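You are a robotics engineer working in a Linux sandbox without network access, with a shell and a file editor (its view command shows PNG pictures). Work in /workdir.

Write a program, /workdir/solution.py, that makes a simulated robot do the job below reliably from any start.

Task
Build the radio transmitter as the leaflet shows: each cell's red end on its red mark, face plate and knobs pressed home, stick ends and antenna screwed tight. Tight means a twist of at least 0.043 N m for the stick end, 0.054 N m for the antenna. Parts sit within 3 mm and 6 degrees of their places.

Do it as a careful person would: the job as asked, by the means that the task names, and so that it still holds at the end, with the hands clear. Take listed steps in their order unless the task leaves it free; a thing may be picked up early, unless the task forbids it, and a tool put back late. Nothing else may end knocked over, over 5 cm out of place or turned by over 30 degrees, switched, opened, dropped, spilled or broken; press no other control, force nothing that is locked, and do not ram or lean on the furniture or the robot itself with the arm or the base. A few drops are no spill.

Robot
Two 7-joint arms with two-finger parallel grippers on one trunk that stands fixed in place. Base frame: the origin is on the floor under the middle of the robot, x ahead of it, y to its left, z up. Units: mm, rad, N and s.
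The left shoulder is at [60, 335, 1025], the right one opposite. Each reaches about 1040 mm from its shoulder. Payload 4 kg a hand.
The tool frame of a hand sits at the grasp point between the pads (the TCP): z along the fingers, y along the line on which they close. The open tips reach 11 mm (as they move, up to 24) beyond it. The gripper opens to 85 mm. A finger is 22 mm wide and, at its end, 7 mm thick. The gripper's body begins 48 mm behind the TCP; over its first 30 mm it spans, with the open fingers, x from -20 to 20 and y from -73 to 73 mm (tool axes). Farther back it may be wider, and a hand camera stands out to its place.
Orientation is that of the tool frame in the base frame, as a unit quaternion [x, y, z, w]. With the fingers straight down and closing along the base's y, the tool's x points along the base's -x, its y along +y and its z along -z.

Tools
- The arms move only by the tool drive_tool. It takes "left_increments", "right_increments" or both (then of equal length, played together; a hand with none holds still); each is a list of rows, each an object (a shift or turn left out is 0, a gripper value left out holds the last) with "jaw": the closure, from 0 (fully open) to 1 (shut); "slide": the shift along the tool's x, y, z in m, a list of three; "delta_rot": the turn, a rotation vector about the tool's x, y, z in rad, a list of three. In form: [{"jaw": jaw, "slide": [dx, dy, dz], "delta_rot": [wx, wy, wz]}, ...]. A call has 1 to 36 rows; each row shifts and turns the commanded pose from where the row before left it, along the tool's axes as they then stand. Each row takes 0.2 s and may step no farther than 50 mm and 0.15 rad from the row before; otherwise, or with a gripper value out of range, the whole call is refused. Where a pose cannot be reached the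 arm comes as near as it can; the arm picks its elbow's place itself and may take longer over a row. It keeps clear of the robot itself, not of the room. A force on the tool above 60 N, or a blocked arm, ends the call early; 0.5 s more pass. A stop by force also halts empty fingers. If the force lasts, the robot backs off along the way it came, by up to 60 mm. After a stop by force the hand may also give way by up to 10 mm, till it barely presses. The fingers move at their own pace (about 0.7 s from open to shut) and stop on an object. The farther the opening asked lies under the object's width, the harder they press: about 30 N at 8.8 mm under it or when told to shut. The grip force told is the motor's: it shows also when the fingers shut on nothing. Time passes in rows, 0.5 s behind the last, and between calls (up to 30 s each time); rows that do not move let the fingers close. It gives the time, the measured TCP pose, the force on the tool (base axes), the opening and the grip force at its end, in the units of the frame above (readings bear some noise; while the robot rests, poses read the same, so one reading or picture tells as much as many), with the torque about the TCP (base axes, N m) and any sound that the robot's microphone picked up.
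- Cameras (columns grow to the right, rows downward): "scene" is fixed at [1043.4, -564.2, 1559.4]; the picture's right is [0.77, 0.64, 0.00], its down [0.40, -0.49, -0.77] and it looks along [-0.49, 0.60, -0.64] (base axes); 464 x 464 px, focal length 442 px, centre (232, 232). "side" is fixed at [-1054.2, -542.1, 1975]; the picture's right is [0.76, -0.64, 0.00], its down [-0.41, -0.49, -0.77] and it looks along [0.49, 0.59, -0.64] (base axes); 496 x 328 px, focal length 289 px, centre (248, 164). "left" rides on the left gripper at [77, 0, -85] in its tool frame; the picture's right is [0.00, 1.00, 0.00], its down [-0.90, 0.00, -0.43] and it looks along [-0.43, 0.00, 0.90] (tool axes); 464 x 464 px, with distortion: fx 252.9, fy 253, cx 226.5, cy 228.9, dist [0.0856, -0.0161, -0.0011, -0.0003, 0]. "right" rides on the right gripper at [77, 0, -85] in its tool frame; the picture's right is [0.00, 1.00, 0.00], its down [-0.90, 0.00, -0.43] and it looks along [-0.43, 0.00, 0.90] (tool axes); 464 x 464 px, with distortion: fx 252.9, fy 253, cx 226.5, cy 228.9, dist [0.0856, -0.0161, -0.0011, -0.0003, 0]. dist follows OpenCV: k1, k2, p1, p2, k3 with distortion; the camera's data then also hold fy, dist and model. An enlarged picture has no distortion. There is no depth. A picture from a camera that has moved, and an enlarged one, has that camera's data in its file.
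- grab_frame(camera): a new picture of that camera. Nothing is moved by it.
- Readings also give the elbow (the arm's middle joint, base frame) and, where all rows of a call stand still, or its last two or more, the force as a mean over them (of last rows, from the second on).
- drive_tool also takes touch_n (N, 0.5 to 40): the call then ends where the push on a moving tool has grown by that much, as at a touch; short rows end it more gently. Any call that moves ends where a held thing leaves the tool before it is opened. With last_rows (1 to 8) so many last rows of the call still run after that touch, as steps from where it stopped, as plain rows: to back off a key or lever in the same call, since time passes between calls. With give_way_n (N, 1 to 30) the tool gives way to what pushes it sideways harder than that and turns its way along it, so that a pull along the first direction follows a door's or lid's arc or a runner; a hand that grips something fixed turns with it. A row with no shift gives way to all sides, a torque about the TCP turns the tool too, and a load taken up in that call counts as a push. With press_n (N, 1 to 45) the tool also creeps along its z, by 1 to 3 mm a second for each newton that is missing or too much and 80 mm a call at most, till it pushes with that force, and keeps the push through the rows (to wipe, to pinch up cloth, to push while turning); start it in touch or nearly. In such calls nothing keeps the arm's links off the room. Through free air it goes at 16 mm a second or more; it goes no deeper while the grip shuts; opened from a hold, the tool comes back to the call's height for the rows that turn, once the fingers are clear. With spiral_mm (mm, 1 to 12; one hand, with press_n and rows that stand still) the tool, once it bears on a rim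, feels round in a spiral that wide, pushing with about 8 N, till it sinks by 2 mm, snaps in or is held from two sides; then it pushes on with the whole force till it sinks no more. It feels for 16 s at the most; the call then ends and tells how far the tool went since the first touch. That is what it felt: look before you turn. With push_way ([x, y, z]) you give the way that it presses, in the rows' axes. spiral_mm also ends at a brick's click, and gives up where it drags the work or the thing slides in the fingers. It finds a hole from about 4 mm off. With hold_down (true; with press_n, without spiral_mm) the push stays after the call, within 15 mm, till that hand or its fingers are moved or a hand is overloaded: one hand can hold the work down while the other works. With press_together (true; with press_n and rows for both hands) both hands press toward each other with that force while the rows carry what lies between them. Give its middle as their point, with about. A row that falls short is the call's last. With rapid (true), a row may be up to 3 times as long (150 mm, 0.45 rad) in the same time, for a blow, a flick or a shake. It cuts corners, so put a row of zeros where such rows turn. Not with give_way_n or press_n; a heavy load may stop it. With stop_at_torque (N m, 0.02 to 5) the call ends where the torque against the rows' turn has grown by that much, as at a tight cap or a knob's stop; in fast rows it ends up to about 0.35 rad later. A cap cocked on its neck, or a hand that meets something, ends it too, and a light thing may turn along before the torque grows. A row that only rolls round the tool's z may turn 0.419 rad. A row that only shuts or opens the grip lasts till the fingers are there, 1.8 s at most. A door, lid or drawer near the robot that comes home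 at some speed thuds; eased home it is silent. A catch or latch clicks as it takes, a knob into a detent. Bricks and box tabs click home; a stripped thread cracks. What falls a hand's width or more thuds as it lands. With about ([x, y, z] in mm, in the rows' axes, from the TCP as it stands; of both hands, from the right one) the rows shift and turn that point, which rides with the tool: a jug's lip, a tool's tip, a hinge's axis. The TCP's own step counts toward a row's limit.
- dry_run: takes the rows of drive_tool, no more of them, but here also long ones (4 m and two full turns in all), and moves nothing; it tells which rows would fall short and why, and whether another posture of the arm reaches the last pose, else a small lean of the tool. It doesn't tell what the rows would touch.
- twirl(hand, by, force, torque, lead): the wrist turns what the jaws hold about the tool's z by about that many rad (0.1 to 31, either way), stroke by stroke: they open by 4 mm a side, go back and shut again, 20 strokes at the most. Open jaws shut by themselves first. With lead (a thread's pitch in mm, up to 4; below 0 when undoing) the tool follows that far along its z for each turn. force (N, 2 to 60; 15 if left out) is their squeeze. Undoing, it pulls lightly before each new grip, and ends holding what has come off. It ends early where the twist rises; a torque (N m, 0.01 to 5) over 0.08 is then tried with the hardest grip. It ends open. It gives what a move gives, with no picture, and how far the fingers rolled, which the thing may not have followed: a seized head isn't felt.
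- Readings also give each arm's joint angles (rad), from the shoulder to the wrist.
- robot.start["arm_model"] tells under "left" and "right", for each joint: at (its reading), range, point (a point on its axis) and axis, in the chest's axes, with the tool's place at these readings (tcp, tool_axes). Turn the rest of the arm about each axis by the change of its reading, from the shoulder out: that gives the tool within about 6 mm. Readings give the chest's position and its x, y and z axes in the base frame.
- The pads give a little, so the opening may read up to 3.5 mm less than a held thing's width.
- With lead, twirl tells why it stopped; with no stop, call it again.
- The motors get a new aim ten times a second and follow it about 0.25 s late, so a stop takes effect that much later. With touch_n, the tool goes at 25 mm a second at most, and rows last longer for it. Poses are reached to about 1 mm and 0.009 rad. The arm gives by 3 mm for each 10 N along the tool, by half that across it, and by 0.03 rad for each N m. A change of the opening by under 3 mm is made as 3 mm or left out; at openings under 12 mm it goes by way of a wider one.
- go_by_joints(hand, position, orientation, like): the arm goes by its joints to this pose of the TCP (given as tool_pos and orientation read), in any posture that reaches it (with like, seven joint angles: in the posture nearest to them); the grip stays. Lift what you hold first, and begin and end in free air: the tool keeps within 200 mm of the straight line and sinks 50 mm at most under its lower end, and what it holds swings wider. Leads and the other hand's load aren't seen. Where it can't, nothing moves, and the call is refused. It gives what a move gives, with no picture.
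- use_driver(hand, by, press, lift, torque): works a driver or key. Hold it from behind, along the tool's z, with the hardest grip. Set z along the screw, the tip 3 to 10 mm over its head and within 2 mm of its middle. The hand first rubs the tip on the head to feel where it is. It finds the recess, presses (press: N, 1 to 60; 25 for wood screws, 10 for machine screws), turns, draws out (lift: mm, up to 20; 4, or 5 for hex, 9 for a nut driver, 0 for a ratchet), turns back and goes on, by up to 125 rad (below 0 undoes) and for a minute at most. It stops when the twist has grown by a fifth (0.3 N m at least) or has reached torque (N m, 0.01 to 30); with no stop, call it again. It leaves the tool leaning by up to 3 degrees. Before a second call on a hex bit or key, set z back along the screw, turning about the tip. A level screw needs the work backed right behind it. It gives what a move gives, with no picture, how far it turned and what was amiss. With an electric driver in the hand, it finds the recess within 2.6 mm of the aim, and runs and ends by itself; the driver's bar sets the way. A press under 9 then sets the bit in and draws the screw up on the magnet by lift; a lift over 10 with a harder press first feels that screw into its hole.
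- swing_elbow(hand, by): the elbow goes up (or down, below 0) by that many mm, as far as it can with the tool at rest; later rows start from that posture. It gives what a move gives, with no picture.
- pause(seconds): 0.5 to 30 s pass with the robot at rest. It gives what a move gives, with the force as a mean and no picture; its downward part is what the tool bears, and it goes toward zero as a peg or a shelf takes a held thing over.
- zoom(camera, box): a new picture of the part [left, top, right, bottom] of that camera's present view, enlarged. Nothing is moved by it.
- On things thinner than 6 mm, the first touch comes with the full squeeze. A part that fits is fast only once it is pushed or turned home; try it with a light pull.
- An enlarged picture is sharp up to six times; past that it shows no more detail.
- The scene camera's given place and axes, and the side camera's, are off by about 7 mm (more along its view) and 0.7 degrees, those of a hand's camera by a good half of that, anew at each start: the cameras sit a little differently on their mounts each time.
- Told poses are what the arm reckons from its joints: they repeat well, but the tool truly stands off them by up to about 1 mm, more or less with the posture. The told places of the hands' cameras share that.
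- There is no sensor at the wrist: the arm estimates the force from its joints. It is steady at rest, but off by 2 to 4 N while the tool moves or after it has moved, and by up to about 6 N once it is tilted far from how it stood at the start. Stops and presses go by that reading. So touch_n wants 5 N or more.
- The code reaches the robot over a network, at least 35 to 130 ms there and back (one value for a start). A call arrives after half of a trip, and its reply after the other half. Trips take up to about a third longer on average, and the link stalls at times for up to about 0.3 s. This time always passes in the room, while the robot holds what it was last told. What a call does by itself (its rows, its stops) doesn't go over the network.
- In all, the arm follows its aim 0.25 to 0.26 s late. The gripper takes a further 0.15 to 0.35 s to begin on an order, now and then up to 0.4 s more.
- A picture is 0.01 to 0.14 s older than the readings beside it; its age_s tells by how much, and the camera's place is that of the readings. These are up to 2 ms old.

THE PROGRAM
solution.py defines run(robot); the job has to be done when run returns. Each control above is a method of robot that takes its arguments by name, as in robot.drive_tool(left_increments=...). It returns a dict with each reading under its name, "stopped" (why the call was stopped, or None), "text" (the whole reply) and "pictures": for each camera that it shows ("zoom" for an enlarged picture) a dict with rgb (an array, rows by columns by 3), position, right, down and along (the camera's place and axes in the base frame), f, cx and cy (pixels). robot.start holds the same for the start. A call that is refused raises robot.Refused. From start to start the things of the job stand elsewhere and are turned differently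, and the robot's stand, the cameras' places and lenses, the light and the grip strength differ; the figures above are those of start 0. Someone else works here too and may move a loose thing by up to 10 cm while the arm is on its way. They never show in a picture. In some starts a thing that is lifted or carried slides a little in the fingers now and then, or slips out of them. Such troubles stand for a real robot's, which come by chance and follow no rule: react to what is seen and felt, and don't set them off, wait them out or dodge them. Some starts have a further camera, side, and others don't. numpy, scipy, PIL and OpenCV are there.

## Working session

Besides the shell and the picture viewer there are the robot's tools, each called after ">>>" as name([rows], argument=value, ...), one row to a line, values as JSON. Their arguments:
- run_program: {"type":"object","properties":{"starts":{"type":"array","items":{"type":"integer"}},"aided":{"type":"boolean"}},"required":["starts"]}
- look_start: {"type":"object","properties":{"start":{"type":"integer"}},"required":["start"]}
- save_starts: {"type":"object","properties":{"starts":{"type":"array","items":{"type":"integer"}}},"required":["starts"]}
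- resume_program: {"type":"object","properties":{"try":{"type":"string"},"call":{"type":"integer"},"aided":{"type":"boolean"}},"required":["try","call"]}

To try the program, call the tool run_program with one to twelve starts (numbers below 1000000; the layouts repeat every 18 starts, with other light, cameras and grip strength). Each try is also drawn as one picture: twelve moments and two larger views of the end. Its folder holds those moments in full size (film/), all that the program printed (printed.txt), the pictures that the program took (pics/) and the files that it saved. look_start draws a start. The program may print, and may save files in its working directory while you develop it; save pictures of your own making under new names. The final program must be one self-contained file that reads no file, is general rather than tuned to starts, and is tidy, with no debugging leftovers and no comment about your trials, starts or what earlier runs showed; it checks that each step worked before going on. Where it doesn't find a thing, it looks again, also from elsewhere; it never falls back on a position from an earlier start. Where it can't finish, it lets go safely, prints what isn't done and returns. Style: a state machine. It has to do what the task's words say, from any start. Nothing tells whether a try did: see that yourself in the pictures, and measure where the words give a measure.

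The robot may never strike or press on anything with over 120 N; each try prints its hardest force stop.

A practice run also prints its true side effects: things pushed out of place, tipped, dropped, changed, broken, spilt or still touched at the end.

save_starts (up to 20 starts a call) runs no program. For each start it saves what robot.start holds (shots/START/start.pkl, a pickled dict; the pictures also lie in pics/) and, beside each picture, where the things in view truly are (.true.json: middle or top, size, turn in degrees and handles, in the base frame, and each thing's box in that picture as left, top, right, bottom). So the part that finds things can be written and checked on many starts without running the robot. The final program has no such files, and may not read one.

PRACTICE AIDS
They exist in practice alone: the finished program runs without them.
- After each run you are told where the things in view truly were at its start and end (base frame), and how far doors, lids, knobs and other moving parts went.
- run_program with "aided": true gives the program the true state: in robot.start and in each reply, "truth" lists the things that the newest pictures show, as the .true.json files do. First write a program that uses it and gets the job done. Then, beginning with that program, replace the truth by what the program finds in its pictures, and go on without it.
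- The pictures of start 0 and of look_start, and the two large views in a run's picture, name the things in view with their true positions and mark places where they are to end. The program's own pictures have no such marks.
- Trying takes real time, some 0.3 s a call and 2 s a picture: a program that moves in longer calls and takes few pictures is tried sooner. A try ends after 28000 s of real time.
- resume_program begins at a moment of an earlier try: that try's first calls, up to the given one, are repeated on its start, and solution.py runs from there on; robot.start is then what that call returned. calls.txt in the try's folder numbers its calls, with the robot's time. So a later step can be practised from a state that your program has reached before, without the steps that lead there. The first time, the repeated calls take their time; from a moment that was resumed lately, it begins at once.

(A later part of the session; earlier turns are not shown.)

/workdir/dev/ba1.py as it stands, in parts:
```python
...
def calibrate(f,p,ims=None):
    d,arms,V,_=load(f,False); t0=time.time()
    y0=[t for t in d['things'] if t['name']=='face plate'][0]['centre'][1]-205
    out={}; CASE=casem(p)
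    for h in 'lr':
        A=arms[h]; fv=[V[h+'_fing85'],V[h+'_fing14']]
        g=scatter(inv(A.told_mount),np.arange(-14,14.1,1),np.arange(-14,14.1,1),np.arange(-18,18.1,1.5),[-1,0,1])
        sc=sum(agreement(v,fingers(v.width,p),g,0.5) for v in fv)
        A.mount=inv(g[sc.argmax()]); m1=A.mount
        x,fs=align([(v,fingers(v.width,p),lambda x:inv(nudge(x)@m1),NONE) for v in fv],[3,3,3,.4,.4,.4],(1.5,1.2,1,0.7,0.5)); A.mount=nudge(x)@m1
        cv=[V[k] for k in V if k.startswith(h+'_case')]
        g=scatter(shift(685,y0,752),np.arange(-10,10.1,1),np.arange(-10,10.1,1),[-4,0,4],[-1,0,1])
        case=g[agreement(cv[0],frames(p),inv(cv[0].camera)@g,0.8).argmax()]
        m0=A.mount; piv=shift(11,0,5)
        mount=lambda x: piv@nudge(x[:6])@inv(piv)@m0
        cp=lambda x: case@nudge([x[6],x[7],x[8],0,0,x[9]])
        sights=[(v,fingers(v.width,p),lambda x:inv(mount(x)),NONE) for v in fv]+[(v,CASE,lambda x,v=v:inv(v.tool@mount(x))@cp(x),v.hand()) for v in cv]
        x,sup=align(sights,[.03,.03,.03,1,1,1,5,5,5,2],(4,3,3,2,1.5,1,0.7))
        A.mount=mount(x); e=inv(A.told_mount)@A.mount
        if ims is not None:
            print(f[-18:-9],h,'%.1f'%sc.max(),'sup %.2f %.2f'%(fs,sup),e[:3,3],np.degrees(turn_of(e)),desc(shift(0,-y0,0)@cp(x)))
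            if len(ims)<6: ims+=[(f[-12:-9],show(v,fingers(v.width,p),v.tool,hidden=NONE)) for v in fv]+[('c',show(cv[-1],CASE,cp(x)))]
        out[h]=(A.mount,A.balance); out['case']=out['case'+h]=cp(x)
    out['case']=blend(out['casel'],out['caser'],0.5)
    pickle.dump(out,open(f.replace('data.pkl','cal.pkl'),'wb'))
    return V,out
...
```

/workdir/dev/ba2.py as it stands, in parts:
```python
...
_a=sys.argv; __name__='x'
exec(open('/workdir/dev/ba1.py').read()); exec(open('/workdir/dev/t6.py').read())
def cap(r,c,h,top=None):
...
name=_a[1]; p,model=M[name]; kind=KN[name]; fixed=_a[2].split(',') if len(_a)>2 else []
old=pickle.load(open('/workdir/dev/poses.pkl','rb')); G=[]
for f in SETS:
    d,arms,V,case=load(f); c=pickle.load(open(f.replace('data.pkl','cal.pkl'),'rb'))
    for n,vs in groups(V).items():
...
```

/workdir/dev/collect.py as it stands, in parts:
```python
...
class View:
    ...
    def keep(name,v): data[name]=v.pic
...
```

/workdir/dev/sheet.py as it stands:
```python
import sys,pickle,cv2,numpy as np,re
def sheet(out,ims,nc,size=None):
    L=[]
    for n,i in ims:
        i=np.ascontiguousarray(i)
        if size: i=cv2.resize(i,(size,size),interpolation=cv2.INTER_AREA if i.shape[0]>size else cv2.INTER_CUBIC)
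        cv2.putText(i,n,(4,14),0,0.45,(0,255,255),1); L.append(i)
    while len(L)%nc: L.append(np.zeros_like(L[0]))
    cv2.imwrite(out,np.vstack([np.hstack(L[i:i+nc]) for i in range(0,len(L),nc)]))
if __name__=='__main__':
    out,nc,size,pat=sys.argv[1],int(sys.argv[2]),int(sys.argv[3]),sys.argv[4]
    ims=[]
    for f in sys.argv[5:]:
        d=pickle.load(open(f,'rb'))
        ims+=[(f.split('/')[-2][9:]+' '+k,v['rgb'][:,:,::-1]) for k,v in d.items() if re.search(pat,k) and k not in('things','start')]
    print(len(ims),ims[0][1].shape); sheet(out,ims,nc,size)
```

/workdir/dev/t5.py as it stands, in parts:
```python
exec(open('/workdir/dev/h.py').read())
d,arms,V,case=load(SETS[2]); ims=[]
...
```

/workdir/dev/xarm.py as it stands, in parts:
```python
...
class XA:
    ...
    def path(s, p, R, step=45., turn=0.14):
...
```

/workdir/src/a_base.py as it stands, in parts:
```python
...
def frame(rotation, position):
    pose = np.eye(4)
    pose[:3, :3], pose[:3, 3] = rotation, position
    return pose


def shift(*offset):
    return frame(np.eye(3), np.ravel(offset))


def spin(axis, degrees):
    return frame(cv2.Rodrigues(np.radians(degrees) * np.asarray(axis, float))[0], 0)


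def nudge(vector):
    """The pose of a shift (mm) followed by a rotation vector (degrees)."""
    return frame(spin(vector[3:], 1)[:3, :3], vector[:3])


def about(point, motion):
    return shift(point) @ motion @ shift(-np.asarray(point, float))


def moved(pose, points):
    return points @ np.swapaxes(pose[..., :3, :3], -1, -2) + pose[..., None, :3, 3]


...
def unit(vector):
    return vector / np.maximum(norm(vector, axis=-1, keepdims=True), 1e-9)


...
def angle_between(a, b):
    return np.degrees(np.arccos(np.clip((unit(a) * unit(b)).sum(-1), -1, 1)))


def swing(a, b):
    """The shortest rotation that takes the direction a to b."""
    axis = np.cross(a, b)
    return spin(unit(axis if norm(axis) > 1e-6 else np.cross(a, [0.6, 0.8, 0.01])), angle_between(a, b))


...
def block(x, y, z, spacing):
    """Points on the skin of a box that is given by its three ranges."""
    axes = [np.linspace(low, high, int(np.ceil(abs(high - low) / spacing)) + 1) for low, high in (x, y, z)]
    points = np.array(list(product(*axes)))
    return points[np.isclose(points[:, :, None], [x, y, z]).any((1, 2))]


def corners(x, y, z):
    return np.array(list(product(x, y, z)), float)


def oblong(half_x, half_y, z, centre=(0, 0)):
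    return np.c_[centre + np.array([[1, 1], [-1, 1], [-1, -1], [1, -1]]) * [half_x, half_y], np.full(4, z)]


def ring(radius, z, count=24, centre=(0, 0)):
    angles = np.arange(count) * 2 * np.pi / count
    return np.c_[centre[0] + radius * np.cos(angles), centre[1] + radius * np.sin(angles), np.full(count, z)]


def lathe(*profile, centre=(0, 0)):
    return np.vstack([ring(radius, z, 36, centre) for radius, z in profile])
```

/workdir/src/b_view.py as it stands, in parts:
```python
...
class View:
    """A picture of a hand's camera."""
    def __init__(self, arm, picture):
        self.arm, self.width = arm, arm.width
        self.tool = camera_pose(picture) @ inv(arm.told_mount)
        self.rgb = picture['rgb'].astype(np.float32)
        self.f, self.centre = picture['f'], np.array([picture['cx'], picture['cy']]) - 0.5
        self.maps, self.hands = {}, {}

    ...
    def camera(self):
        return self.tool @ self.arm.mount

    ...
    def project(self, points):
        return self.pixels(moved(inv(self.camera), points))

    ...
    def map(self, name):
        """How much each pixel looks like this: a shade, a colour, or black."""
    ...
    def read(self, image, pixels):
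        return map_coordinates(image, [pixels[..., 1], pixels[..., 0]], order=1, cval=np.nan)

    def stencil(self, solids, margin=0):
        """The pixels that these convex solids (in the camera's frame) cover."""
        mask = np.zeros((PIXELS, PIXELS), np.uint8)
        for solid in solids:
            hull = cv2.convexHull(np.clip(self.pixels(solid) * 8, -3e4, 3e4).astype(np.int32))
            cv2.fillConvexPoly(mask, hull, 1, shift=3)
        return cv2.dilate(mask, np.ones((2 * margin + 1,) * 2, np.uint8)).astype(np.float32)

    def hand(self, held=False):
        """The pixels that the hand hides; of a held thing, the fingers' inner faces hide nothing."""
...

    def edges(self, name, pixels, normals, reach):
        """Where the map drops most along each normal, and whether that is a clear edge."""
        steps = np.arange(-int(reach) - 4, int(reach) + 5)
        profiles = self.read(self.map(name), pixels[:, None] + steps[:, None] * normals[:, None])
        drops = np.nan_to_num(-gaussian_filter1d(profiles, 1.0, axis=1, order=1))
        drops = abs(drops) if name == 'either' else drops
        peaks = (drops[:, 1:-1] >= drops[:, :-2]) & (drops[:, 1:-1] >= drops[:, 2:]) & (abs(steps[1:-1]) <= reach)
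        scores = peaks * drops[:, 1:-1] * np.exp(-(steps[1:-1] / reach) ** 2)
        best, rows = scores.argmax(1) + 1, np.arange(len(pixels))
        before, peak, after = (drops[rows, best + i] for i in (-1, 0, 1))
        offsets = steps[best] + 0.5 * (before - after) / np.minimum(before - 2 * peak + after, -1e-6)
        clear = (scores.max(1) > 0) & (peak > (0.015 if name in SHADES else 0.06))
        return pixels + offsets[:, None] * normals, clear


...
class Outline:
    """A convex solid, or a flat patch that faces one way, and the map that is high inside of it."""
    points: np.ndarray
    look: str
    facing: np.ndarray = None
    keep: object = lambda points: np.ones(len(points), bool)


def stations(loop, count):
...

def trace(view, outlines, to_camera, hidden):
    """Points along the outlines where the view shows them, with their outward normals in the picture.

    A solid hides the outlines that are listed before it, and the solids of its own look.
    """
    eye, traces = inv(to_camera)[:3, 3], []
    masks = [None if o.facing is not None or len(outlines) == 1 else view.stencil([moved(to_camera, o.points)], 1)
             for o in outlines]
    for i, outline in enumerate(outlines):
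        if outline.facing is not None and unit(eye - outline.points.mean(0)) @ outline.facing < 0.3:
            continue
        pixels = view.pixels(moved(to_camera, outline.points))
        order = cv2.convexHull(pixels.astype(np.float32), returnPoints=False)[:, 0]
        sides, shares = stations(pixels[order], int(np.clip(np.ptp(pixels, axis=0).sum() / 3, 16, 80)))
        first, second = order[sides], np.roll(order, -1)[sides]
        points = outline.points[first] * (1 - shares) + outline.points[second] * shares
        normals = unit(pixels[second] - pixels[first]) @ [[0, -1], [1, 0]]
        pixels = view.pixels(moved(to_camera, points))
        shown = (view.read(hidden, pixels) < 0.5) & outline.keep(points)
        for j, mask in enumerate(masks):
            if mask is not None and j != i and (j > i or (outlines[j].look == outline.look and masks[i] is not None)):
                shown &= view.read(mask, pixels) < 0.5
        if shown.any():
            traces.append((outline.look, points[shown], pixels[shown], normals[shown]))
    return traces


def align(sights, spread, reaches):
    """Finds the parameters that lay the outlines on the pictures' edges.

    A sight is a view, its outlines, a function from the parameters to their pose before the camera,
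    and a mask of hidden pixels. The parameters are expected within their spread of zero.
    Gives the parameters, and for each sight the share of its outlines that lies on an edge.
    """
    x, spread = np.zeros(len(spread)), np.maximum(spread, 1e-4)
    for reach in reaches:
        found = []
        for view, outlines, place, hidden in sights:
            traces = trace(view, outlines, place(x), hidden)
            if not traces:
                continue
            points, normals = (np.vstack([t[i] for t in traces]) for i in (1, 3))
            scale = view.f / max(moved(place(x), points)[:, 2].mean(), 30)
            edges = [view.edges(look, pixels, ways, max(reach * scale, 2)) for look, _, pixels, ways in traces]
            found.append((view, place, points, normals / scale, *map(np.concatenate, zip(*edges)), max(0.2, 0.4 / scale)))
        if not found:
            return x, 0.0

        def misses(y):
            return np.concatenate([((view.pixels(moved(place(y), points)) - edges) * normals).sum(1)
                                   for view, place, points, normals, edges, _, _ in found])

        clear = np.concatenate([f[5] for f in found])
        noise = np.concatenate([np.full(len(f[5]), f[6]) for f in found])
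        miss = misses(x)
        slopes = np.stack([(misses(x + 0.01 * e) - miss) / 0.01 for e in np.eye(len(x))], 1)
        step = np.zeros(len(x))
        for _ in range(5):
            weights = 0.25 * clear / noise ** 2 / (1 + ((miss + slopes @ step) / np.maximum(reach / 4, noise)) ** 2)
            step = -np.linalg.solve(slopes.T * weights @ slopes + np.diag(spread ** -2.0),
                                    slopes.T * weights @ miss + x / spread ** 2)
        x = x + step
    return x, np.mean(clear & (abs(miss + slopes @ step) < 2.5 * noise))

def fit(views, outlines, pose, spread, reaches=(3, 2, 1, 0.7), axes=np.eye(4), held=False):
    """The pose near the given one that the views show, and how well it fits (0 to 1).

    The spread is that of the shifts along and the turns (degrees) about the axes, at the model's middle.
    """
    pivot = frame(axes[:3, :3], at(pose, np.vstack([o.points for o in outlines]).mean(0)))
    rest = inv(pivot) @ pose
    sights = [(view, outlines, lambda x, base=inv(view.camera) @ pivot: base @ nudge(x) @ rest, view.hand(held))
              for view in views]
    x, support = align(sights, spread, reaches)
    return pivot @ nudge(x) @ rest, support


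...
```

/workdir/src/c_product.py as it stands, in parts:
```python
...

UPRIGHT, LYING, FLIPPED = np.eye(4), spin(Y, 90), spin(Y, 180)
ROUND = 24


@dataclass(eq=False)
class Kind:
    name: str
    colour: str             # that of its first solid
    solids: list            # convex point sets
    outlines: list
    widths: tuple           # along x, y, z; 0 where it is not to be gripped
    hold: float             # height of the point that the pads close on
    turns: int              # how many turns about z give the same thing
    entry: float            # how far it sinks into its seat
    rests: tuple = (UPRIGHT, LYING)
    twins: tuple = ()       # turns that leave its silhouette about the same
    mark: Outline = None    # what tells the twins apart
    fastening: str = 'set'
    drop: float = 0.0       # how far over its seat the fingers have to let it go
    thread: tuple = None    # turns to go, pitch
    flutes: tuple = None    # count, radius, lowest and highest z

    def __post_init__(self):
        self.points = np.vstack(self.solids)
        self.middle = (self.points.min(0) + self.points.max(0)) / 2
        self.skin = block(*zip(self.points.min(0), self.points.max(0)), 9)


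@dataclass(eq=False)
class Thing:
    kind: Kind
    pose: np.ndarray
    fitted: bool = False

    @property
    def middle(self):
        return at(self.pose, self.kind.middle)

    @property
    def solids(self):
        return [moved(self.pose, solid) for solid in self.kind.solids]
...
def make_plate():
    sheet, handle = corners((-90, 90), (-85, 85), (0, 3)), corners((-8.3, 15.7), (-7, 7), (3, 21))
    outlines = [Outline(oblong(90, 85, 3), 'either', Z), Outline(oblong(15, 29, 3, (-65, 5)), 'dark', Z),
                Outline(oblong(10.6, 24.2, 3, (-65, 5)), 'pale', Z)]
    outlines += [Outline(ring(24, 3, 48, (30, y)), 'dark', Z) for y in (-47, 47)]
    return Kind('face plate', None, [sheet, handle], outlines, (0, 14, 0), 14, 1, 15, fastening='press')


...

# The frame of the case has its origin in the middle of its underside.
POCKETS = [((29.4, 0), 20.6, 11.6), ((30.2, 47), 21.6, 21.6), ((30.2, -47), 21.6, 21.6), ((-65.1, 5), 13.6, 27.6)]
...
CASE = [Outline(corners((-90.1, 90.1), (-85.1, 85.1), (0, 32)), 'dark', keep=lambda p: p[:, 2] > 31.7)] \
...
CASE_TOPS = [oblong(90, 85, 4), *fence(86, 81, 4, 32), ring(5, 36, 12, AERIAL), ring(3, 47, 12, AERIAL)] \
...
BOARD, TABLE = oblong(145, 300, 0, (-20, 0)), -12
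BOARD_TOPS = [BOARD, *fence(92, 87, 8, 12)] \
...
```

View /workdir/v/a.png

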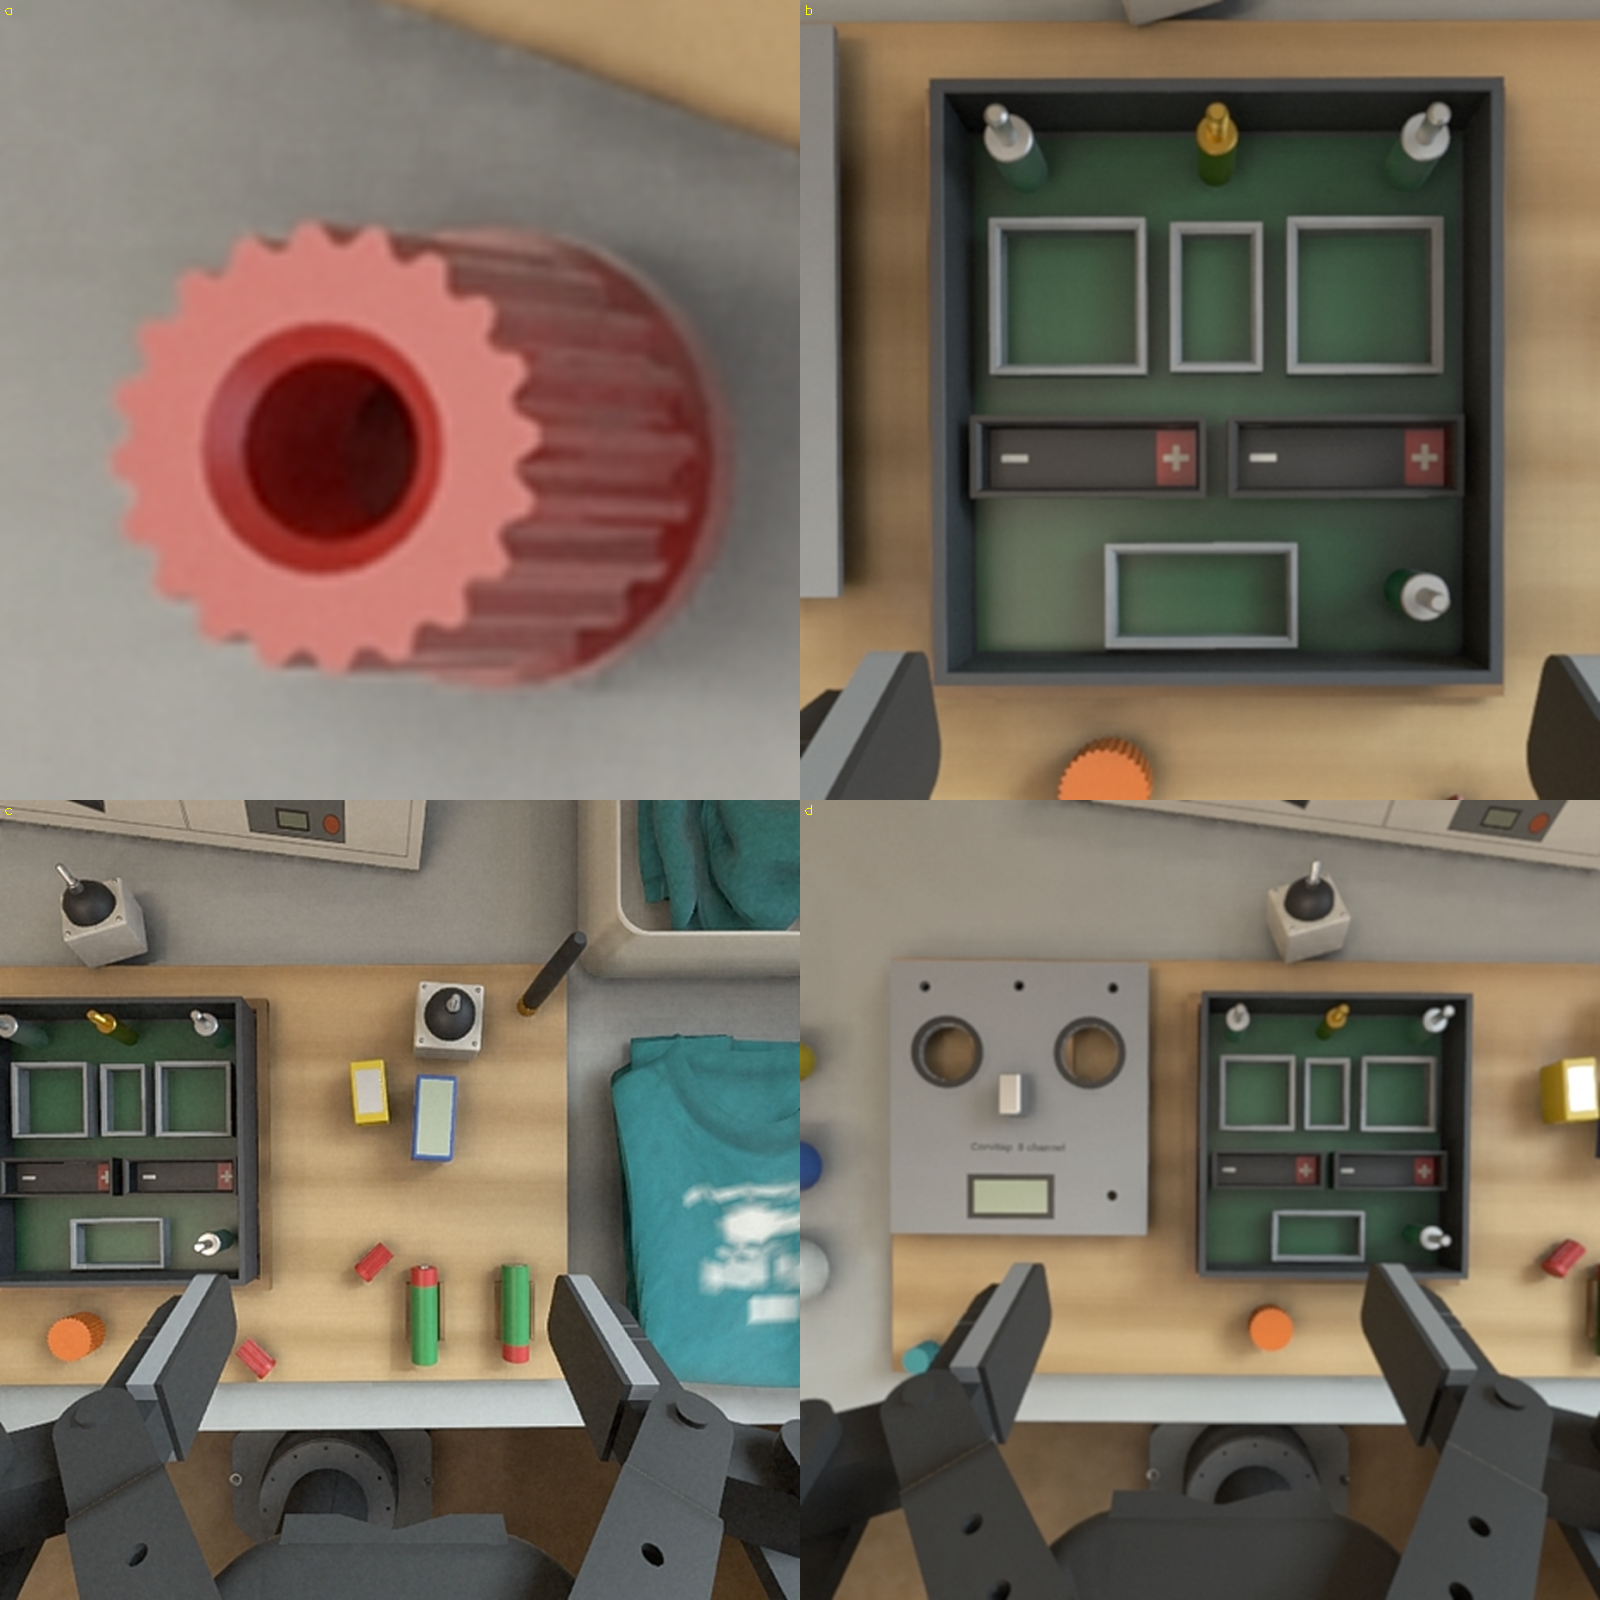

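```bash
cd /workdir; python - <<'EOF'
import re
s=open('src/b_view.py').read()
s=s.replace('''    def edges(self, name, pixels, normals, reach):''','''    def shows(self, local, held=False):
        """Whether these points (in the camera's frame) are in the picture and not behind the hand."""
        return self.read(self.hand(held), self.pixels(local)) < 0.5

    def edges(self, name, pixels, normals, reach):''')
s=s.replace('''    keep: object = lambda points: np.ones(len(points), bool)
''','''    keep: object = lambda points: np.ones(len(points), bool)
    rough: float = 0.2
''')
s=s.replace("def trace(view, outlines, to_camera, hidden):","def trace(view, outlines, to_camera, shows):")
s=s.replace('''        pixels = view.pixels(moved(to_camera, points))
        shown = (view.read(hidden, pixels) < 0.5) & outline.keep(points)
''','''        pixels = view.pixels(moved(to_camera, points))
        shown = shows(view, moved(to_camera, points)) & outline.keep(points)
''')
s=s.replace("traces.append((outline.look, points[shown]","traces.append((outline, points[shown]")
s=s.replace('''    and a mask of hidden pixels. The parameters are expected within their spread of zero.
    Gives the parameters, and for each sight the share of its outlines that lies on an edge.''','''    and a test of what is in sight. The parameters are expected within their spread of zero.
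    Gives the parameters, and the share of the outlines that lies on an edge.''')
s=s.replace('''        for view, outlines, place, hidden in sights:
            traces = trace(view, outlines, place(x), hidden)
''','''        for view, outlines, place, shows in sights:
            traces = trace(view, outlines, place(x), shows)
''')
s=s.replace('''            edges = [view.edges(look, pixels, ways, max(reach * scale, 2)) for look, _, pixels, ways in traces]
            found.append((view, place, points, normals / scale, *map(np.concatenate, zip(*edges)), max(0.2, 0.4 / scale)))
        if not found:
            return x, 0.0
''','''            edges = [(*view.edges(outline.look, pixels, ways, max(reach * scale, 2)),
                      np.full(len(pixels), max(outline.rough, 0.4 / scale))) for outline, _, pixels, ways in traces]
            found.append((view, place, points, normals / scale, *map(np.concatenate, zip(*edges))))
        if sum(len(f[2]) for f in found) < 12:
            return x, 0.0
''')
s=s.replace('''        clear = np.concatenate([f[5] for f in found])
        noise = np.concatenate([np.full(len(f[5]), f[6]) for f in found])
''','''        clear, noise = (np.concatenate([f[i] for f in found]) for i in (5, 6))
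''')
s=s.replace("reaches=(3, 2, 1, 0.7), axes=np.eye(4), held=False):","reaches=(3, 2, 1, 0.7), axes=np.eye(4), shows=View.shows):")
s=s.replace("base @ nudge(x) @ rest, view.hand(held))\n              for view in views]","base @ nudge(x) @ rest, shows)\n              for view in views]")
s+='''

def search(view, patches, base):
    """Where in the whole view pale and dark patches stand, level and on this height: a score and a pose."""
    def band(image):
        return cv2.GaussianBlur(image, (0, 0), 1) - cv2.GaussianBlur(image, (0, 0), 3)

    height = patches[0].points[0, 2]
    ticks = np.arange(-400, 401, 2.0)
    ground = view.ground(view.centre, base + height) + np.dstack(np.meshgrid(ticks, ticks, 0))
    pixels = view.project(ground)
    image = np.tanh(band(np.nan_to_num(view.read(view.map('pale'), pixels), nan=0.6)) / 0.04)
    image = np.float32(image * (view.read(view.hand(), pixels) < 0.5))
    best = (-np.inf, None)
    for yaw in range(0, 360, 4):
        template = np.full((121, 121), patches[0].look == 'dark', np.float32)
        for patch in patches:
            cells = (moved(spin(Z, yaw), patch.points)[:, :2] / 2 + 60) * 8
            cv2.fillConvexPoly(template, cells.astype(np.int32), float(patch.look == 'pale'), shift=3)
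        template = band(template)
        _, score, _, (column, row) = cv2.minMaxLoc(cv2.matchTemplate(image, template / abs(template).sum(), cv2.TM_CCORR))
        if score > best[0]:
            best = (score, shift(ground[row + 60, column + 60] - height * Z) @ spin(Z, yaw))
    return best
'''
open('src/b_view.py','w').write(s)

s=open('src/c_product.py').read()
a=s.index('UPRIGHT, LYING'); b=s.index('# The frame of the case')
s=s[:a]+'''UPRIGHT, LYING, FLIPPED = np.eye(4), spin(Y, 90), spin(Y, 180)
ROUND = 24


@dataclass(eq=False)
class Kind:
    name: str
    colour: str                 # that of its first solid
    solids: list                # convex point sets
    outlines: list
    widths: tuple               # along x, y, z; 0 where it is not to be gripped
    holds: tuple                # heights of the points that the pads may close on, the best first
    turns: int                  # how many turns about z give the same thing
    entry: float                # how far it sinks into its seat before it is fastened
    rests: tuple = (UPRIGHT, LYING)
    twins: tuple = ()           # turns that leave its silhouette about the same
    mark: Outline = None        # what tells the twins apart
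    depths: tuple = (7, 4, 1.5)  # how far the finger tips may pass the point, the best first
    fastening: str = 'set'
    drop: float = 0.0           # how far over its seat it may be let go
    thread: tuple = (0, 0)      # turns to go, pitch
    flutes: tuple = None        # count, radius, lowest and highest z

    def __post_init__(self):
        self.points = np.vstack(self.solids)
        self.middle = (self.points.min(0) + self.points.max(0)) / 2
        self.size = np.ptp(self.points, axis=0).max()
        self.skin = np.vstack([block(*zip(solid.min(0), solid.max(0)), 12) for solid in self.solids])


@dataclass(eq=False)
class Thing:
    kind: Kind
    pose: np.ndarray
    fitted: bool = False

    @property
    def middle(self):
        return at(self.pose, self.kind.middle)

    @property
    def solids(self):
        return [moved(self.pose, solid) for solid in self.kind.solids]


def module(name, colour, half, height, face, long_axis):
    body = corners((-half[0], half[0]), (-half[1], half[1]), (0, height))
    middle = body.mean(0)
    bevelled = np.vstack([body - 1.1 * np.sign(body - middle) * (1 - axis) for axis in (X, Y, Z)])
    mark = Outline(oblong(*face, height), 'pale' if colour == 'yellow' else 'either', Z)
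    return Kind(name, colour, [body], [Outline(bevelled, colour), mark], (2 * half[0], 2 * half[1], height),
                (height - 4, height / 2, 4), 2, 10, rests=(UPRIGHT, swing(long_axis, Z) @ LYING, swing(long_axis, Z)),
                twins=tuple(spin(long_axis, turn) for turn in (90, 180, 270)), mark=mark, drop=4)


def knob(name, colour, core, radius, height):
    body = lathe((radius, 0), (radius, height))
    outlines = [Outline(body, colour, rough=0.35), Outline(ring(radius, height, 36), 'either', Z, rough=0.35),
                Outline(ring(radius, 0, 36), 'either', -Z, rough=0.35)]
    return Kind(name, colour, [body], outlines, (0, 2 * core, height), (11, 5), ROUND, 10,
                twins=(FLIPPED,), mark=Outline(ring(3.2, 0), 'either', -Z), fastening='press')


def make_gimbal():
    dome = lathe(*[(np.sqrt(16.3 ** 2 - (z - 26) ** 2), z) for z in np.linspace(25, 41.8, 9)])
    body, stud = corners((-21, 21), (-21, 21), (0, 25)), lathe((2.3, 43), (2.3, 52))
    outlines = [Outline(oblong(20.85, 20.85, 24.5), 'pale', Z), Outline(dome, 'dark'),
                Outline(lathe((3.85, 41.3), (3.85, 42.8)), 'pale'), Outline(stud, 'pale', keep=lambda p: p[:, 2] > 46)]
    return Kind('stick gimbal', 'black', [dome, body, stud], outlines, (0, 42, 0), (20, 12), 4, 10, drop=4)


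def make_cell():
    green, red = lathe((8.9, 0), (8.9, 53)), lathe((8.9, 53), (8.9, 63.6))
    outlines = [Outline(green, 'green', keep=lambda p: p[:, 2] < 52), Outline(red, 'red', keep=lambda p: p[:, 2] > 54)]
    return Kind('cell', 'green', [green, red], outlines, (0, 18, 0), (32.5,), ROUND, 11,
                rests=(LYING,), twins=(FLIPPED,), depths=(4, 2.5, 1.5), drop=6)


def make_plate():
    sheet, handle = corners((-90, 90), (-85, 85), (0, 3)), corners((-8.3, 15.7), (-7, 7), (3, 21))
    outlines = [Outline(oblong(90.2, 85.2, 3), 'either', Z), Outline(oblong(15, 29, 3, (-65.2, 5)), 'dark', Z),
                Outline(oblong(10.6, 24.2, 3, (-65.2, 5)), 'pale', Z)]
    outlines += [Outline(ring(24.1, 3, 48, (30, y)), 'dark', Z) for y in (-47.1, 47.1)]
    return Kind('face plate', None, [sheet, handle], outlines, (0, 14, 0), (16,), 1, 15, rests=(UPRIGHT,),
                fastening='press')


def make_stick_end():
    body, cap = lathe((6.9, 0), (6.9, 21)), lathe((7.35, 21), (7.35, 24), (6.5, 25))
    return Kind('stick end', 'red', [body, cap], [Outline(body, 'red'), Outline(cap, 'red')], (0, 15, 25), (20, 12, 5),
                ROUND, 6, rests=(UPRIGHT, spin(Y, 87)), twins=(FLIPPED,), mark=Outline(ring(2.9, 0), 'either', -Z),
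                fastening='screw', thread=(6, 0.8), flutes=(20, 6.7, 3, 17))


def make_antenna():
    rod, base = lathe((6.65, 12.5), (6.65, 42), (4.9, 85), (3, 88)), lathe((7, 0), (7, 12))
    return Kind('antenna', 'black', [rod, base], [Outline(rod, 'dark')], (0, 14, 0), (30, 44), ROUND, 8,
                twins=(FLIPPED,), fastening='screw', thread=(3, 1.0), flutes=(20, 6.8, 2, 10))


RADIO = module('radio module', 'yellow', (20, 11), 21, (14, 8), X)
DISPLAY = module('display module', 'blue', (12.9, 26.9), 26, (10.55, 24.1), Y)
MENU_KNOB, TRIM_KNOB = knob('menu knob', 'orange', 13.3, 14.3, 16), knob('trim knob', 'teal', 8, 8.65, 17)
GIMBAL, CELL, PLATE, STICK_END, ANTENNA = make_gimbal(), make_cell(), make_plate(), make_stick_end(), make_antenna()

'''+s[b:]
s=s.replace("rests=(UPRIGHT, swing(long_axis, Z) @ LYING, swing(long_axis, Z)),","rests=(UPRIGHT, spin(long_axis, 90), swing(long_axis, Z)),")
open('src/c_product.py','w').write(s)
EOF
cat > src/e_bench.py <<'EOF'
# ---------------------------------------------------------------- the bench and what lies on it

GRID = np.array([900, 1100])
LOOSE, FLAT = (8, 8, 4, 10, 10, 25), (4, 4, 0.4, 0.5, 0.5, 10)
SURE = 0.7


def heights_of(tops):
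    """A map in the board's frame, one cell a mm, of how high these convex things stand."""
    heights = np.full(GRID, TABLE, np.float32)
    for top in sorted(tops, key=lambda points: points[:, 2].max()):
        cells = np.rint(top[:, :2] + GRID / 2).astype(np.int32)[:, ::-1]
        cv2.fillConvexPoly(heights, cv2.convexHull(np.ascontiguousarray(cells)), float(top[:, 2].max()))
    return heights


def widened(heights, margin):
    return cv2.dilate(heights, cv2.getStructuringElement(cv2.MORPH_ELLIPSE, (2 * margin + 1,) * 2))


def look_up(heights, points):
    cells = np.clip(points[..., :2] + GRID / 2 + 0.5, 0, GRID - 1).astype(int)
    return heights[cells[..., 0], cells[..., 1]]


def blobs(view, kind, hidden, height):
    """The points at this height where the view has a patch of the kind's colour and size."""
    mask = np.uint8(view.map(kind.colour) * (1 - hidden) > 0.35)
    if kind is DISPLAY:
        mask = cv2.morphologyEx(mask, cv2.MORPH_CLOSE, np.ones((13, 13), np.uint8))
    extent = np.sort(np.ptp(kind.solids[0], axis=0))
    for contour in cv2.findContours(mask, cv2.RETR_CCOMP, cv2.CHAIN_APPROX_NONE)[0]:
        pixel, size, _ = cv2.minAreaRect(contour)
        point = view.ground(np.array(pixel), height)
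        short, long = np.sort(size) * at(inv(view.camera), point)[2] / view.f
        if 0.5 * extent[0] < short < 1.9 * extent[1] and long < 1.9 * extent[2] and cv2.contourArea(contour, True) < 0:
            yield point


def mark_evidence(views, thing):
    """1 if the pictures show the thing's mark where its pose puts it, -1 if they don't, 0 if they can't."""
    mark, votes = thing.kind.mark, 0
    for view in views if mark else ():
        to_camera = inv(view.camera) @ thing.pose
        for _, points, pixels, _ in trace(view, [mark], to_camera, View.shows):
            centre = mark.points.mean(0)
            inside, outside = (view.pixels(moved(to_camera, points + step * unit(points - centre))) for step in (-1.5, 1.6))
            if np.percentile(norm(inside - outside, axis=1), 10) > 2:
                inside, outside = (np.nan_to_num([view.read(view.rgb[..., i], side).mean() for i in range(3)])
                                   for side in (inside, outside))
                votes += 1 if norm(inside - outside) > 0.2 * norm(outside) else -1
    return np.sign(votes)


class Bench:
    def __init__(self, case):
        self.case = self.board = case
        self.things = []

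    def local(self, points):
        return moved(inv(self.board), points)

    def heights(self, things):
        return heights_of(BOARD_TOPS + [self.local(moved(self.case, top)) for top in CASE_TOPS]
                          + [self.local(solid) for thing in things for solid in thing.solids])

    def floor(self, without=None):
        """The heights of all that a small part may lie on."""
        return self.heights([thing for thing in self.things
                             if (thing.fitted or thing.kind is PLATE) and thing is not without])

    def obstacles(self, without=None):
        """The heights of all known things, and of what may stand beside and behind the board."""
        x, y = np.indices(GRID) - GRID[:, None, None] / 2
        aside, behind = abs(y) - BOARD[:, 1].max(), x - BOARD[:, 0].max()
        unknown = np.maximum(np.select([aside > 50, aside > 10], [95, 50], TABLE), np.minimum(behind - 55 + TABLE, 95))
        for thing in self.things:
            if not thing.fitted and thing.kind is not PLATE:
                middle = self.local(thing.middle[None])[0]
                room = np.hypot(x - middle[0], y - middle[1]) - thing.kind.widths[1] / 2 - 24
                unknown = np.minimum(unknown, TABLE + 2.5 * np.maximum(room, 0))
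        return np.maximum(self.heights([thing for thing in self.things if thing is not without]), unknown, dtype=np.float32)

    def clearance(self, heights, poses, points):
        """For each pose, how far these points that ride with it stay over the heights."""
        points = moved(inv(self.board) @ poses, points)
        return (points[..., 2] - look_up(heights, points)).min(-1)

    def sight(self, heights, load=None):
        """A test of which points a view shows past the hand, its load and things of these heights."""
        def shows(view, local):
            rays = local[:, None] - np.arange(3, 60, 2.5)[:, None] * unit(local)[:, None]
            free = view.shows(local) & (self.clearance(heights, view.camera, rays) > -1)
            if load is not None:
                cover = view.stencil([moved(inv(view.camera), solid) for solid in load.solids], 4)
                free &= view.read(cover, view.pixels(local)) < 0.5
            return free
        return shows

    def level(self, floor, point):
        return self.board[2, 3] + np.median(look_up(floor, self.local(point + ring(4, 0, 7))))

    def rested(self, kind, turn, eye, point, floor):
        """The pose, turned so, in which the kind rests with its first solid on the ray from the eye to the point."""
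        points, centre = moved(turn, kind.points), at(turn, kind.solids[0].mean(0))
        for _ in range(2):
            height = self.level(floor, point) + centre[2] - points[:, 2].min()
            point = eye + (point - eye) * (height - eye[2]) / (point - eye)[2]
        return shift(point - centre) @ turn

    def flattened(self, thing, floor):
        """The pose in which the thing lies flat, if it is near one."""
        kind, up = thing.kind, Z @ thing.pose[:3, :3]
        ups = np.vstack([np.eye(3), -np.eye(3)])
        if kind.turns == ROUND and abs(up[2]) < 0.5:
            slope = kind.rests[-1][2, 2]
            ups = np.array([np.r_[unit(up[:2]) * np.sqrt(1 - slope ** 2), slope]])
        up = thing.pose[:3, :3] @ ups[(ups @ up).argmax()]
        pose = about(thing.middle, swing(up, Z)) @ thing.pose
        sink = self.level(floor, thing.middle) - moved(pose, kind.points)[:, 2].min()
        return shift(0, 0, sink) @ pose if abs(sink) < 5 and angle_between(up, Z) < 9 else None

    def refine(self, views, kind, pose, floor):
        """A score, and the thing as these views show it near the pose; lying flat counts as likelier."""
        shows = self.sight(floor)
        pose, score = fit(views, kind.outlines, pose, LOOSE, shows=shows)
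        flat = self.flattened(Thing(kind, pose), floor)
        if flat is not None:
            flat, support = fit(views, kind.outlines, flat, FLAT, shows=shows)
            if support + 0.12 > score:
                pose, score = flat, support + 0.12
        return score, Thing(kind, pose)

    def recognise(self, views, kind, point, floor):
        """The ways in which a thing of this kind may lie near the point, as scores and things, the best first."""
        def ranked(turns):
            poses = (self.rested(kind, turn, views[0].camera[:3, 3], point, floor) for turn in turns)
            fits = (fit(views[:1], kind.outlines, pose, (8, 8, 1, 4, 4, 25), (5, 3, 1.5)) for pose in poses)
            return [pose for pose, _ in sorted(fits, key=lambda found: -found[1])]

        def best_of(poses):
            return max((self.refine(views, kind, pose, floor) for pose in poses), key=lambda found: found[0])

        turns = [spin(Z, yaw) @ rest for rest in kind.rests
                 for yaw in np.arange(0, 360 / kind.turns if rest is UPRIGHT else 180 if kind.mark else 360, 18)]
        poses = ranked(turns)
        best = best_of(poses[:4])
        if best[0] < 0.95:
            tilted = [spin(axis, 20) @ frame(pose[:3, :3], 0) for axis in ring(1, 0, 6) for pose in poses[:4]]
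            best = max(best, best_of(ranked(tilted)[:3]), key=lambda found: found[0])
        return self.weigh(views, best[1], floor)

    def weigh(self, views, thing, floor):
        """The thing and its twins with their scores, the best first."""
        kind = thing.kind
        ways = [self.refine(views, kind, thing.pose @ about(kind.middle, twin), floor) for twin in (UPRIGHT, *kind.twins)]
        return sorted(((score + 0.3 * min(mark_evidence(views, way), 0.3 * score), way) for score, way in ways),
                      key=lambda found: -found[0])

    def beyond_board(self, point):
        offset = abs(self.local(point[None])[0] - BOARD.mean(0)) - np.ptp(BOARD, axis=0) / 2
        return norm(np.maximum(offset[:2], 0))

    def leads(self, view, kind, in_case):
        """Points where a thing of this kind may lie that is not known yet."""
        solids = [solid for thing in self.things if not thing.fitted and thing.kind is not PLATE for solid in thing.solids]
        solids += [solid for thing in self.things if thing.fitted and thing.kind.colour == kind.colour for solid in thing.solids]
        solids += [] if in_case else [moved(self.case, CASE[0].points)]
        hidden = np.maximum(view.hand(), view.stencil([moved(inv(view.camera), solid) for solid in solids], 1))
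        points = blobs(view, kind, hidden, self.board[2, 3] + (30 if kind.colour == 'black' else 8))
        return sorted((point for point in points if self.beyond_board(point) < 160), key=self.beyond_board)
EOF
cat > dev/h.py <<'EOF'
import pickle,glob,sys,time,os
sys.path.insert(0,'/workdir/dev')
from sheet import sheet
for _f in sorted(glob.glob('/workdir/src/[a-z]_*.py')): exec(compile(open(_f).read(),_f,'exec'))
np.set_printoptions(precision=2,suppress=True,linewidth=200)
class FA:
    def __init__(s,p): s.told_mount=p['told_mount']; s.mount=s.told_mount.copy(); s.balance=np.ones(3,np.float32)/130; s.side=p['side']
SETS=sorted(glob.glob('/workdir/runs/01[78]_start*/data.pkl'))
def load(f,cal=True):
    d=pickle.load(open(f,'rb')); arms={s[0]:FA(d[s[0]+'_ov0']) for s in('left','right')}; V={}
    for k,p in d.items():
        if k in('things','start'): continue
        A=arms[p['side'][0]]; A.width=p['width']; V[k]=View(A,p); V[k].thing=p.get('thing')
    case=None
    cf=f.replace('data.pkl','cal.pkl')
    if cal and os.path.exists(cf):
        c=pickle.load(open(cf,'rb')); case=c['case']
        for h in 'lr': arms[h].mount,arms[h].balance=c[h]
    return d,arms,V,case
def show(v,outlines=(),pose=None,im=None,col=(0,255,255),k=2,to_camera=None,shows=View.shows):
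    if im is None: im=cv2.resize(np.ascontiguousarray((255*(v.rgb/255)**0.8).astype(np.uint8)[:,:,::-1]),None,fx=k,fy=k,interpolation=cv2.INTER_CUBIC)
    if outlines:
        for _,P,px,n in trace(v,outlines,inv(v.camera)@pose if to_camera is None else to_camera,shows):
            for p in px: cv2.circle(im,tuple(((p+0.5)*k*16-8).astype(int).tolist()),16,col,-1,cv2.LINE_AA,4)
    return im
def desc(p): return '%s yaw %.1f tilt %.1f'%(p[:3,3],np.degrees(np.arctan2(p[1,0],p[0,0])),angle_between(p[:3,2],Z))
KN=dict(radio=RADIO,display=DISPLAY,menu=MENU_KNOB,trim=TRIM_KNOB,gimbal=GIMBAL,cell=CELL,end=STICK_END,antenna=ANTENNA,plate=PLATE)
BYNAME={k.name:k for k in KN.values()}; BYNAME['round cell']=CELL
EOF
cat > dev/t6.py <<'EOF'
exec(open('/workdir/dev/h.py').read())
def groups(V):
    G={}
    for k,v in V.items():
        if v.thing: G.setdefault(k.split('_')[0],[]).append(v)
    return G
if __name__=='__main__':
  ims=[]; R={}; nv=int(sys.argv[2]); rng=np.random.default_rng(0); S={}
  for f in SETS:
    d,arms,V,case=load(f); c=pickle.load(open(f.replace('data.pkl','cal.pkl'),'rb'))
    for n,vs in groups(V).items():
        if not any(n.startswith(a) for a in sys.argv[1].split(',')): continue
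        vs=vs[:nv]
        B=Bench(c['case'+vs[0].arm.side[0]]); fl=B.floor(); kind=KN[n[:-1]]; t=vs[0].thing; t0=time.time()
        old=pickle.load(open('/workdir/dev/poses.pkl','rb'))[f,n]
        P=np.array(t['centre'])+([0,0,6] if kind in(GIMBAL,ANTENNA) else 0)+rng.normal(0,1.2,3)
        if kind is CELL: P=P-5*old[:3,2]
        res=B.recognise(vs,kind,P,fl)
        th=res[0][1]; R[f,n]=th.pose
        off=B.case[:3,3]-[685,[x for x in d['things'] if x['name']=='face plate'][0]['centre'][1]-205,752]
        err=th.middle-off-t['centre']; tilt=angle_between(th.pose[:3,2],Z); tt=90 if kind is CELL else t['tilt']
        S.setdefault(n[:-1],[]).append(res[0][0])
        if norm(err)>2.5 or abs(tilt-tt)>4 or res[0][0]<0.85 or (len(res)>1 and res[0][0]-res[1][0]<0.15):
          print(f[-11:-9],n,' '.join('%.2f'%r[0] for r in res),'err',err,'tilt %.0f (%d)'%(tilt,t['tilt']),'%.1fs'%(time.time()-t0))
          ims.append((f[-11:-9]+n,show(vs[-1],kind.outlines+([kind.mark] if kind.mark else []),th.pose,k=2)[150:778,150:778]))
  for k,v in S.items(): print(k,'%.2f %.2f'%(min(v),np.median(v)))
  if ims: sheet('v/a.png',ims[:15],5,340)
EOF
python dev/t6.py radio,display,menu,trim,cell,end,gimbal,antenna 1;python dev/t6.py radio,display,menu,trim,cell,end,gimbal,antenna 3
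```

```text
12 trim0 1.08 1.08 err [-0.48 -0.15  0.65] tilt 90 (90) 0.1s
12 radio0 1.22 1.12 1.11 1.11 err [ 0.22 -0.38  0.6 ] tilt 1 (0) 0.2s
12 end1 1.12 0.98 err [-0.24  0.19  0.45] tilt 87 (87) 0.1s
t7 trim0 1.00 1.00 err [-0.74 -2.88  8.9 ] tilt 86 (90) 0.1s
t7 trim1 0.99 0.69 err [ 0.12  0.24 -2.83] tilt 2 (0) 0.1s
t7 radio0 0.98 0.98 0.90 0.03 err [ 0.56  3.29 -8.54] tilt 83 (90) 0.1s
t7 display0 1.21 1.09 1.09 1.09 err [ 0.45 -0.42 -0.2 ] tilt 0 (0) 0.2s
t7 end1 1.08 0.98 err [-0.43 -1.22  0.43] tilt 87 (87) 0.1s
20 trim0 1.06 1.06 err [-0.13 -0.59  0.67] tilt 90 (90) 0.1s
20 radio0 1.22 1.12 0.91 0.91 err [-0.2  -0.26  0.49] tilt 0 (0) 0.2s
20 end1 1.12 1.03 err [-0.12  0.01  0.5 ] tilt 87 (87) 0.1s
21 trim0 0.92 0.62 err [0.61 2.01 0.03] tilt 17 (0) 0.2s
21 trim1 0.94 0.61 err [ 0.98  1.79 -1.33] tilt 15 (0) 0.2s
21 radio0 1.22 1.12 1.12 1.09 err [0.11 0.05 0.55] tilt 0 (0) 0.2s
21 end1 1.12 1.03 err [-0.37  0.56  0.65] tilt 87 (86) 0.1s
23 trim0 0.96 0.67 err [0.96 1.5  0.67] tilt 11 (0) 0.1s
23 trim1 0.91 0.69 err [ 1.81  2.19 -1.19] tilt 14 (0) 0.2s
23 radio0 1.22 1.12 0.96 0.96 err [ 0.32 -0.13  0.55] tilt 0 (0) 0.2s
23 end0 1.10 0.96 err [ 0.67 -0.12  0.49] tilt 87 (87) 0.1s
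23 end1 1.11 0.99 err [-0.26  0.31  0.4 ] tilt 87 (87) 0.1s
24 radio0 1.22 1.12 1.03 1.03 err [ 0.58 -0.57  0.66] tilt 0 (0) 0.2s
24 display0 1.19 1.06 1.06 1.06 err [ 0.51 -0.71 -0.14] tilt 0 (0) 0.2s
24 end1 1.12 1.01 err [1.23 0.81 0.48] tilt 87 (87) 0.1s
26 radio0 1.22 1.12 1.01 1.01 err [0.12 0.38 0.5 ] tilt 0 (0) 0.2s
26 display0 1.21 1.09 1.08 1.08 err [ 0.27  0.56 -0.24] tilt 0 (0) 0.2s
26 end0 1.12 1.02 err [0.1  0.06 0.43] tilt 87 (87) 0.1s
26 end1 1.12 1.02 err [0.49 0.73 0.46] tilt 87 (87) 0.1s
27 trim0 0.89 0.66 err [ 0.96  1.46 -2.01] tilt 10 (0) 0.1s
27 trim1 0.97 0.67 err [ 2.28  1.25 -2.81] tilt 14 (0) 0.2s
27 radio0 1.22 1.12 1.11 1.11 err [-0.48  0.24  0.43] tilt 0 (0) 0.2s
27 end1 1.12 1.05 err [-0.67  0.19  0.69] tilt 87 (87) 0.1s
29 radio0 1.22 1.12 1.00 1.00 err [ 1.01 -1.61  0.77] tilt 0 (0) 0.2s
29 display0 1.22 1.12 1.12 1.12 err [ 1.2  -1.65 -0.03] tilt 0 (0) 0.2s
29 end1 1.12 0.99 err [ 0.45 -0.41  0.54] tilt 87 (85) 0.1s
31 end0 1.12 1.02 err [-0.01 -0.17  0.48] tilt 87 (87) 0.1s
31 trim0 1.00 1.00 err [-0.93 -2.56  9.44] tilt 91 (87) 0.1s
31 trim1 1.12 1.12 err [ 0.93 -0.84  0.7 ] tilt 90 (90) 0.1s
31 radio0 1.22 1.12 1.12 1.12 err [-0.29  0.29  0.47] tilt 0 (0) 0.2s
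31 display0 1.17 1.03 1.02 1.02 err [-0.01  0.65 -0.32] tilt 0 (0) 0.2s
trim 0.89 1.00
gimbal 0.97 1.10
radio 0.98 1.22
display 1.11 1.15
cell 1.11 1.12
end 1.08 1.12
menu 0.98 1.11
antenna 1.12 1.12
12 trim0 1.11 1.11 err [-0.45  0.16  0.23] tilt 90 (90) 0.2s
12 radio0 1.22 1.12 1.10 1.10 err [ 0.22 -0.34  0.45] tilt 0 (0) 0.2s
t7 gimbal0 1.11 err [ 0.3  -0.36 -2.54] tilt 0 (0) 0.3s
t7 end0 1.00 0.84 err [ 0.24  0.08 -3.42] tilt 86 (85) 0.2s
t7 trim0 0.86 0.86 err [ 0.88 -0.16  0.13] tilt 90 (90) 0.2s
t7 trim1 0.84 0.52 err [ 0.49  0.52 -3.18] tilt 3 (0) 0.3s
t7 radio0 0.87 0.66 0.35 0.20 err [ 0.68 -0.56 -0.62] tilt 83 (90) 0.4s
20 trim0 1.09 1.09 err [-0.13 -0.49  0.56] tilt 90 (90) 0.1s
20 radio0 1.22 1.12 0.95 0.95 err [-0.   -0.33  0.78] tilt 1 (0) 0.2s
20 end1 1.02 0.87 err [-0.14  0.14  0.13] tilt 87 (87) 0.4s
21 trim1 0.74 0.47 err [ 0.73  1.47 -0.03] tilt 14 (0) 0.2s
21 radio0 1.22 1.12 0.82 0.82 err [0.19 0.11 0.36] tilt 1 (0) 0.2s
23 radio0 1.22 1.12 0.93 0.93 err [ 0.3  -0.22  0.72] tilt 0 (0) 0.2s
24 gimbal1 0.69 err [ 0.69 -1.49 -2.33] tilt 19 (18) 0.4s
24 radio0 1.22 1.12 0.87 0.87 err [ 0.73 -0.66  1.14] tilt 0 (0) 0.2s
24 end1 0.92 0.84 err [1.22 1.01 0.  ] tilt 87 (87) 0.4s
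26 radio0 1.22 1.12 0.91 0.91 err [-0.02  0.04  1.48] tilt 0 (0) 0.2s
26 end1 1.00 0.92 err [0.53 0.78 0.27] tilt 87 (87) 0.4s
27 trim1 0.83 0.54 err [ 0.13  0.1  -0.03] tilt 0 (0) 0.2s
27 radio0 1.22 1.12 0.97 0.97 err [-0.38  0.19  0.74] tilt 0 (0) 0.2s
29 radio0 1.19 1.08 0.79 0.79 err [ 0.81 -1.06 -0.85] tilt 0 (0) 0.2s
29 display0 1.06 0.88 0.86 0.85 err [ 1.03 -1.07 -2.07] tilt 0 (0) 0.2s
31 end0 1.02 0.92 err [0.62 0.   0.29] tilt 87 (87) 0.4s
31 trim0 0.94 0.94 err [ 0.48 -0.08  0.56] tilt 93 (87) 0.1s
31 trim1 0.91 0.91 err [ 0.89 -0.15  0.57] tilt 90 (90) 0.2s
trim 0.74 0.92
gimbal 0.69 1.10
radio 0.87 1.22
display 1.02 1.04
cell 0.99 1.09
end 0.92 1.09
menu 0.94 1.07
antenna 1.00 1.12
```

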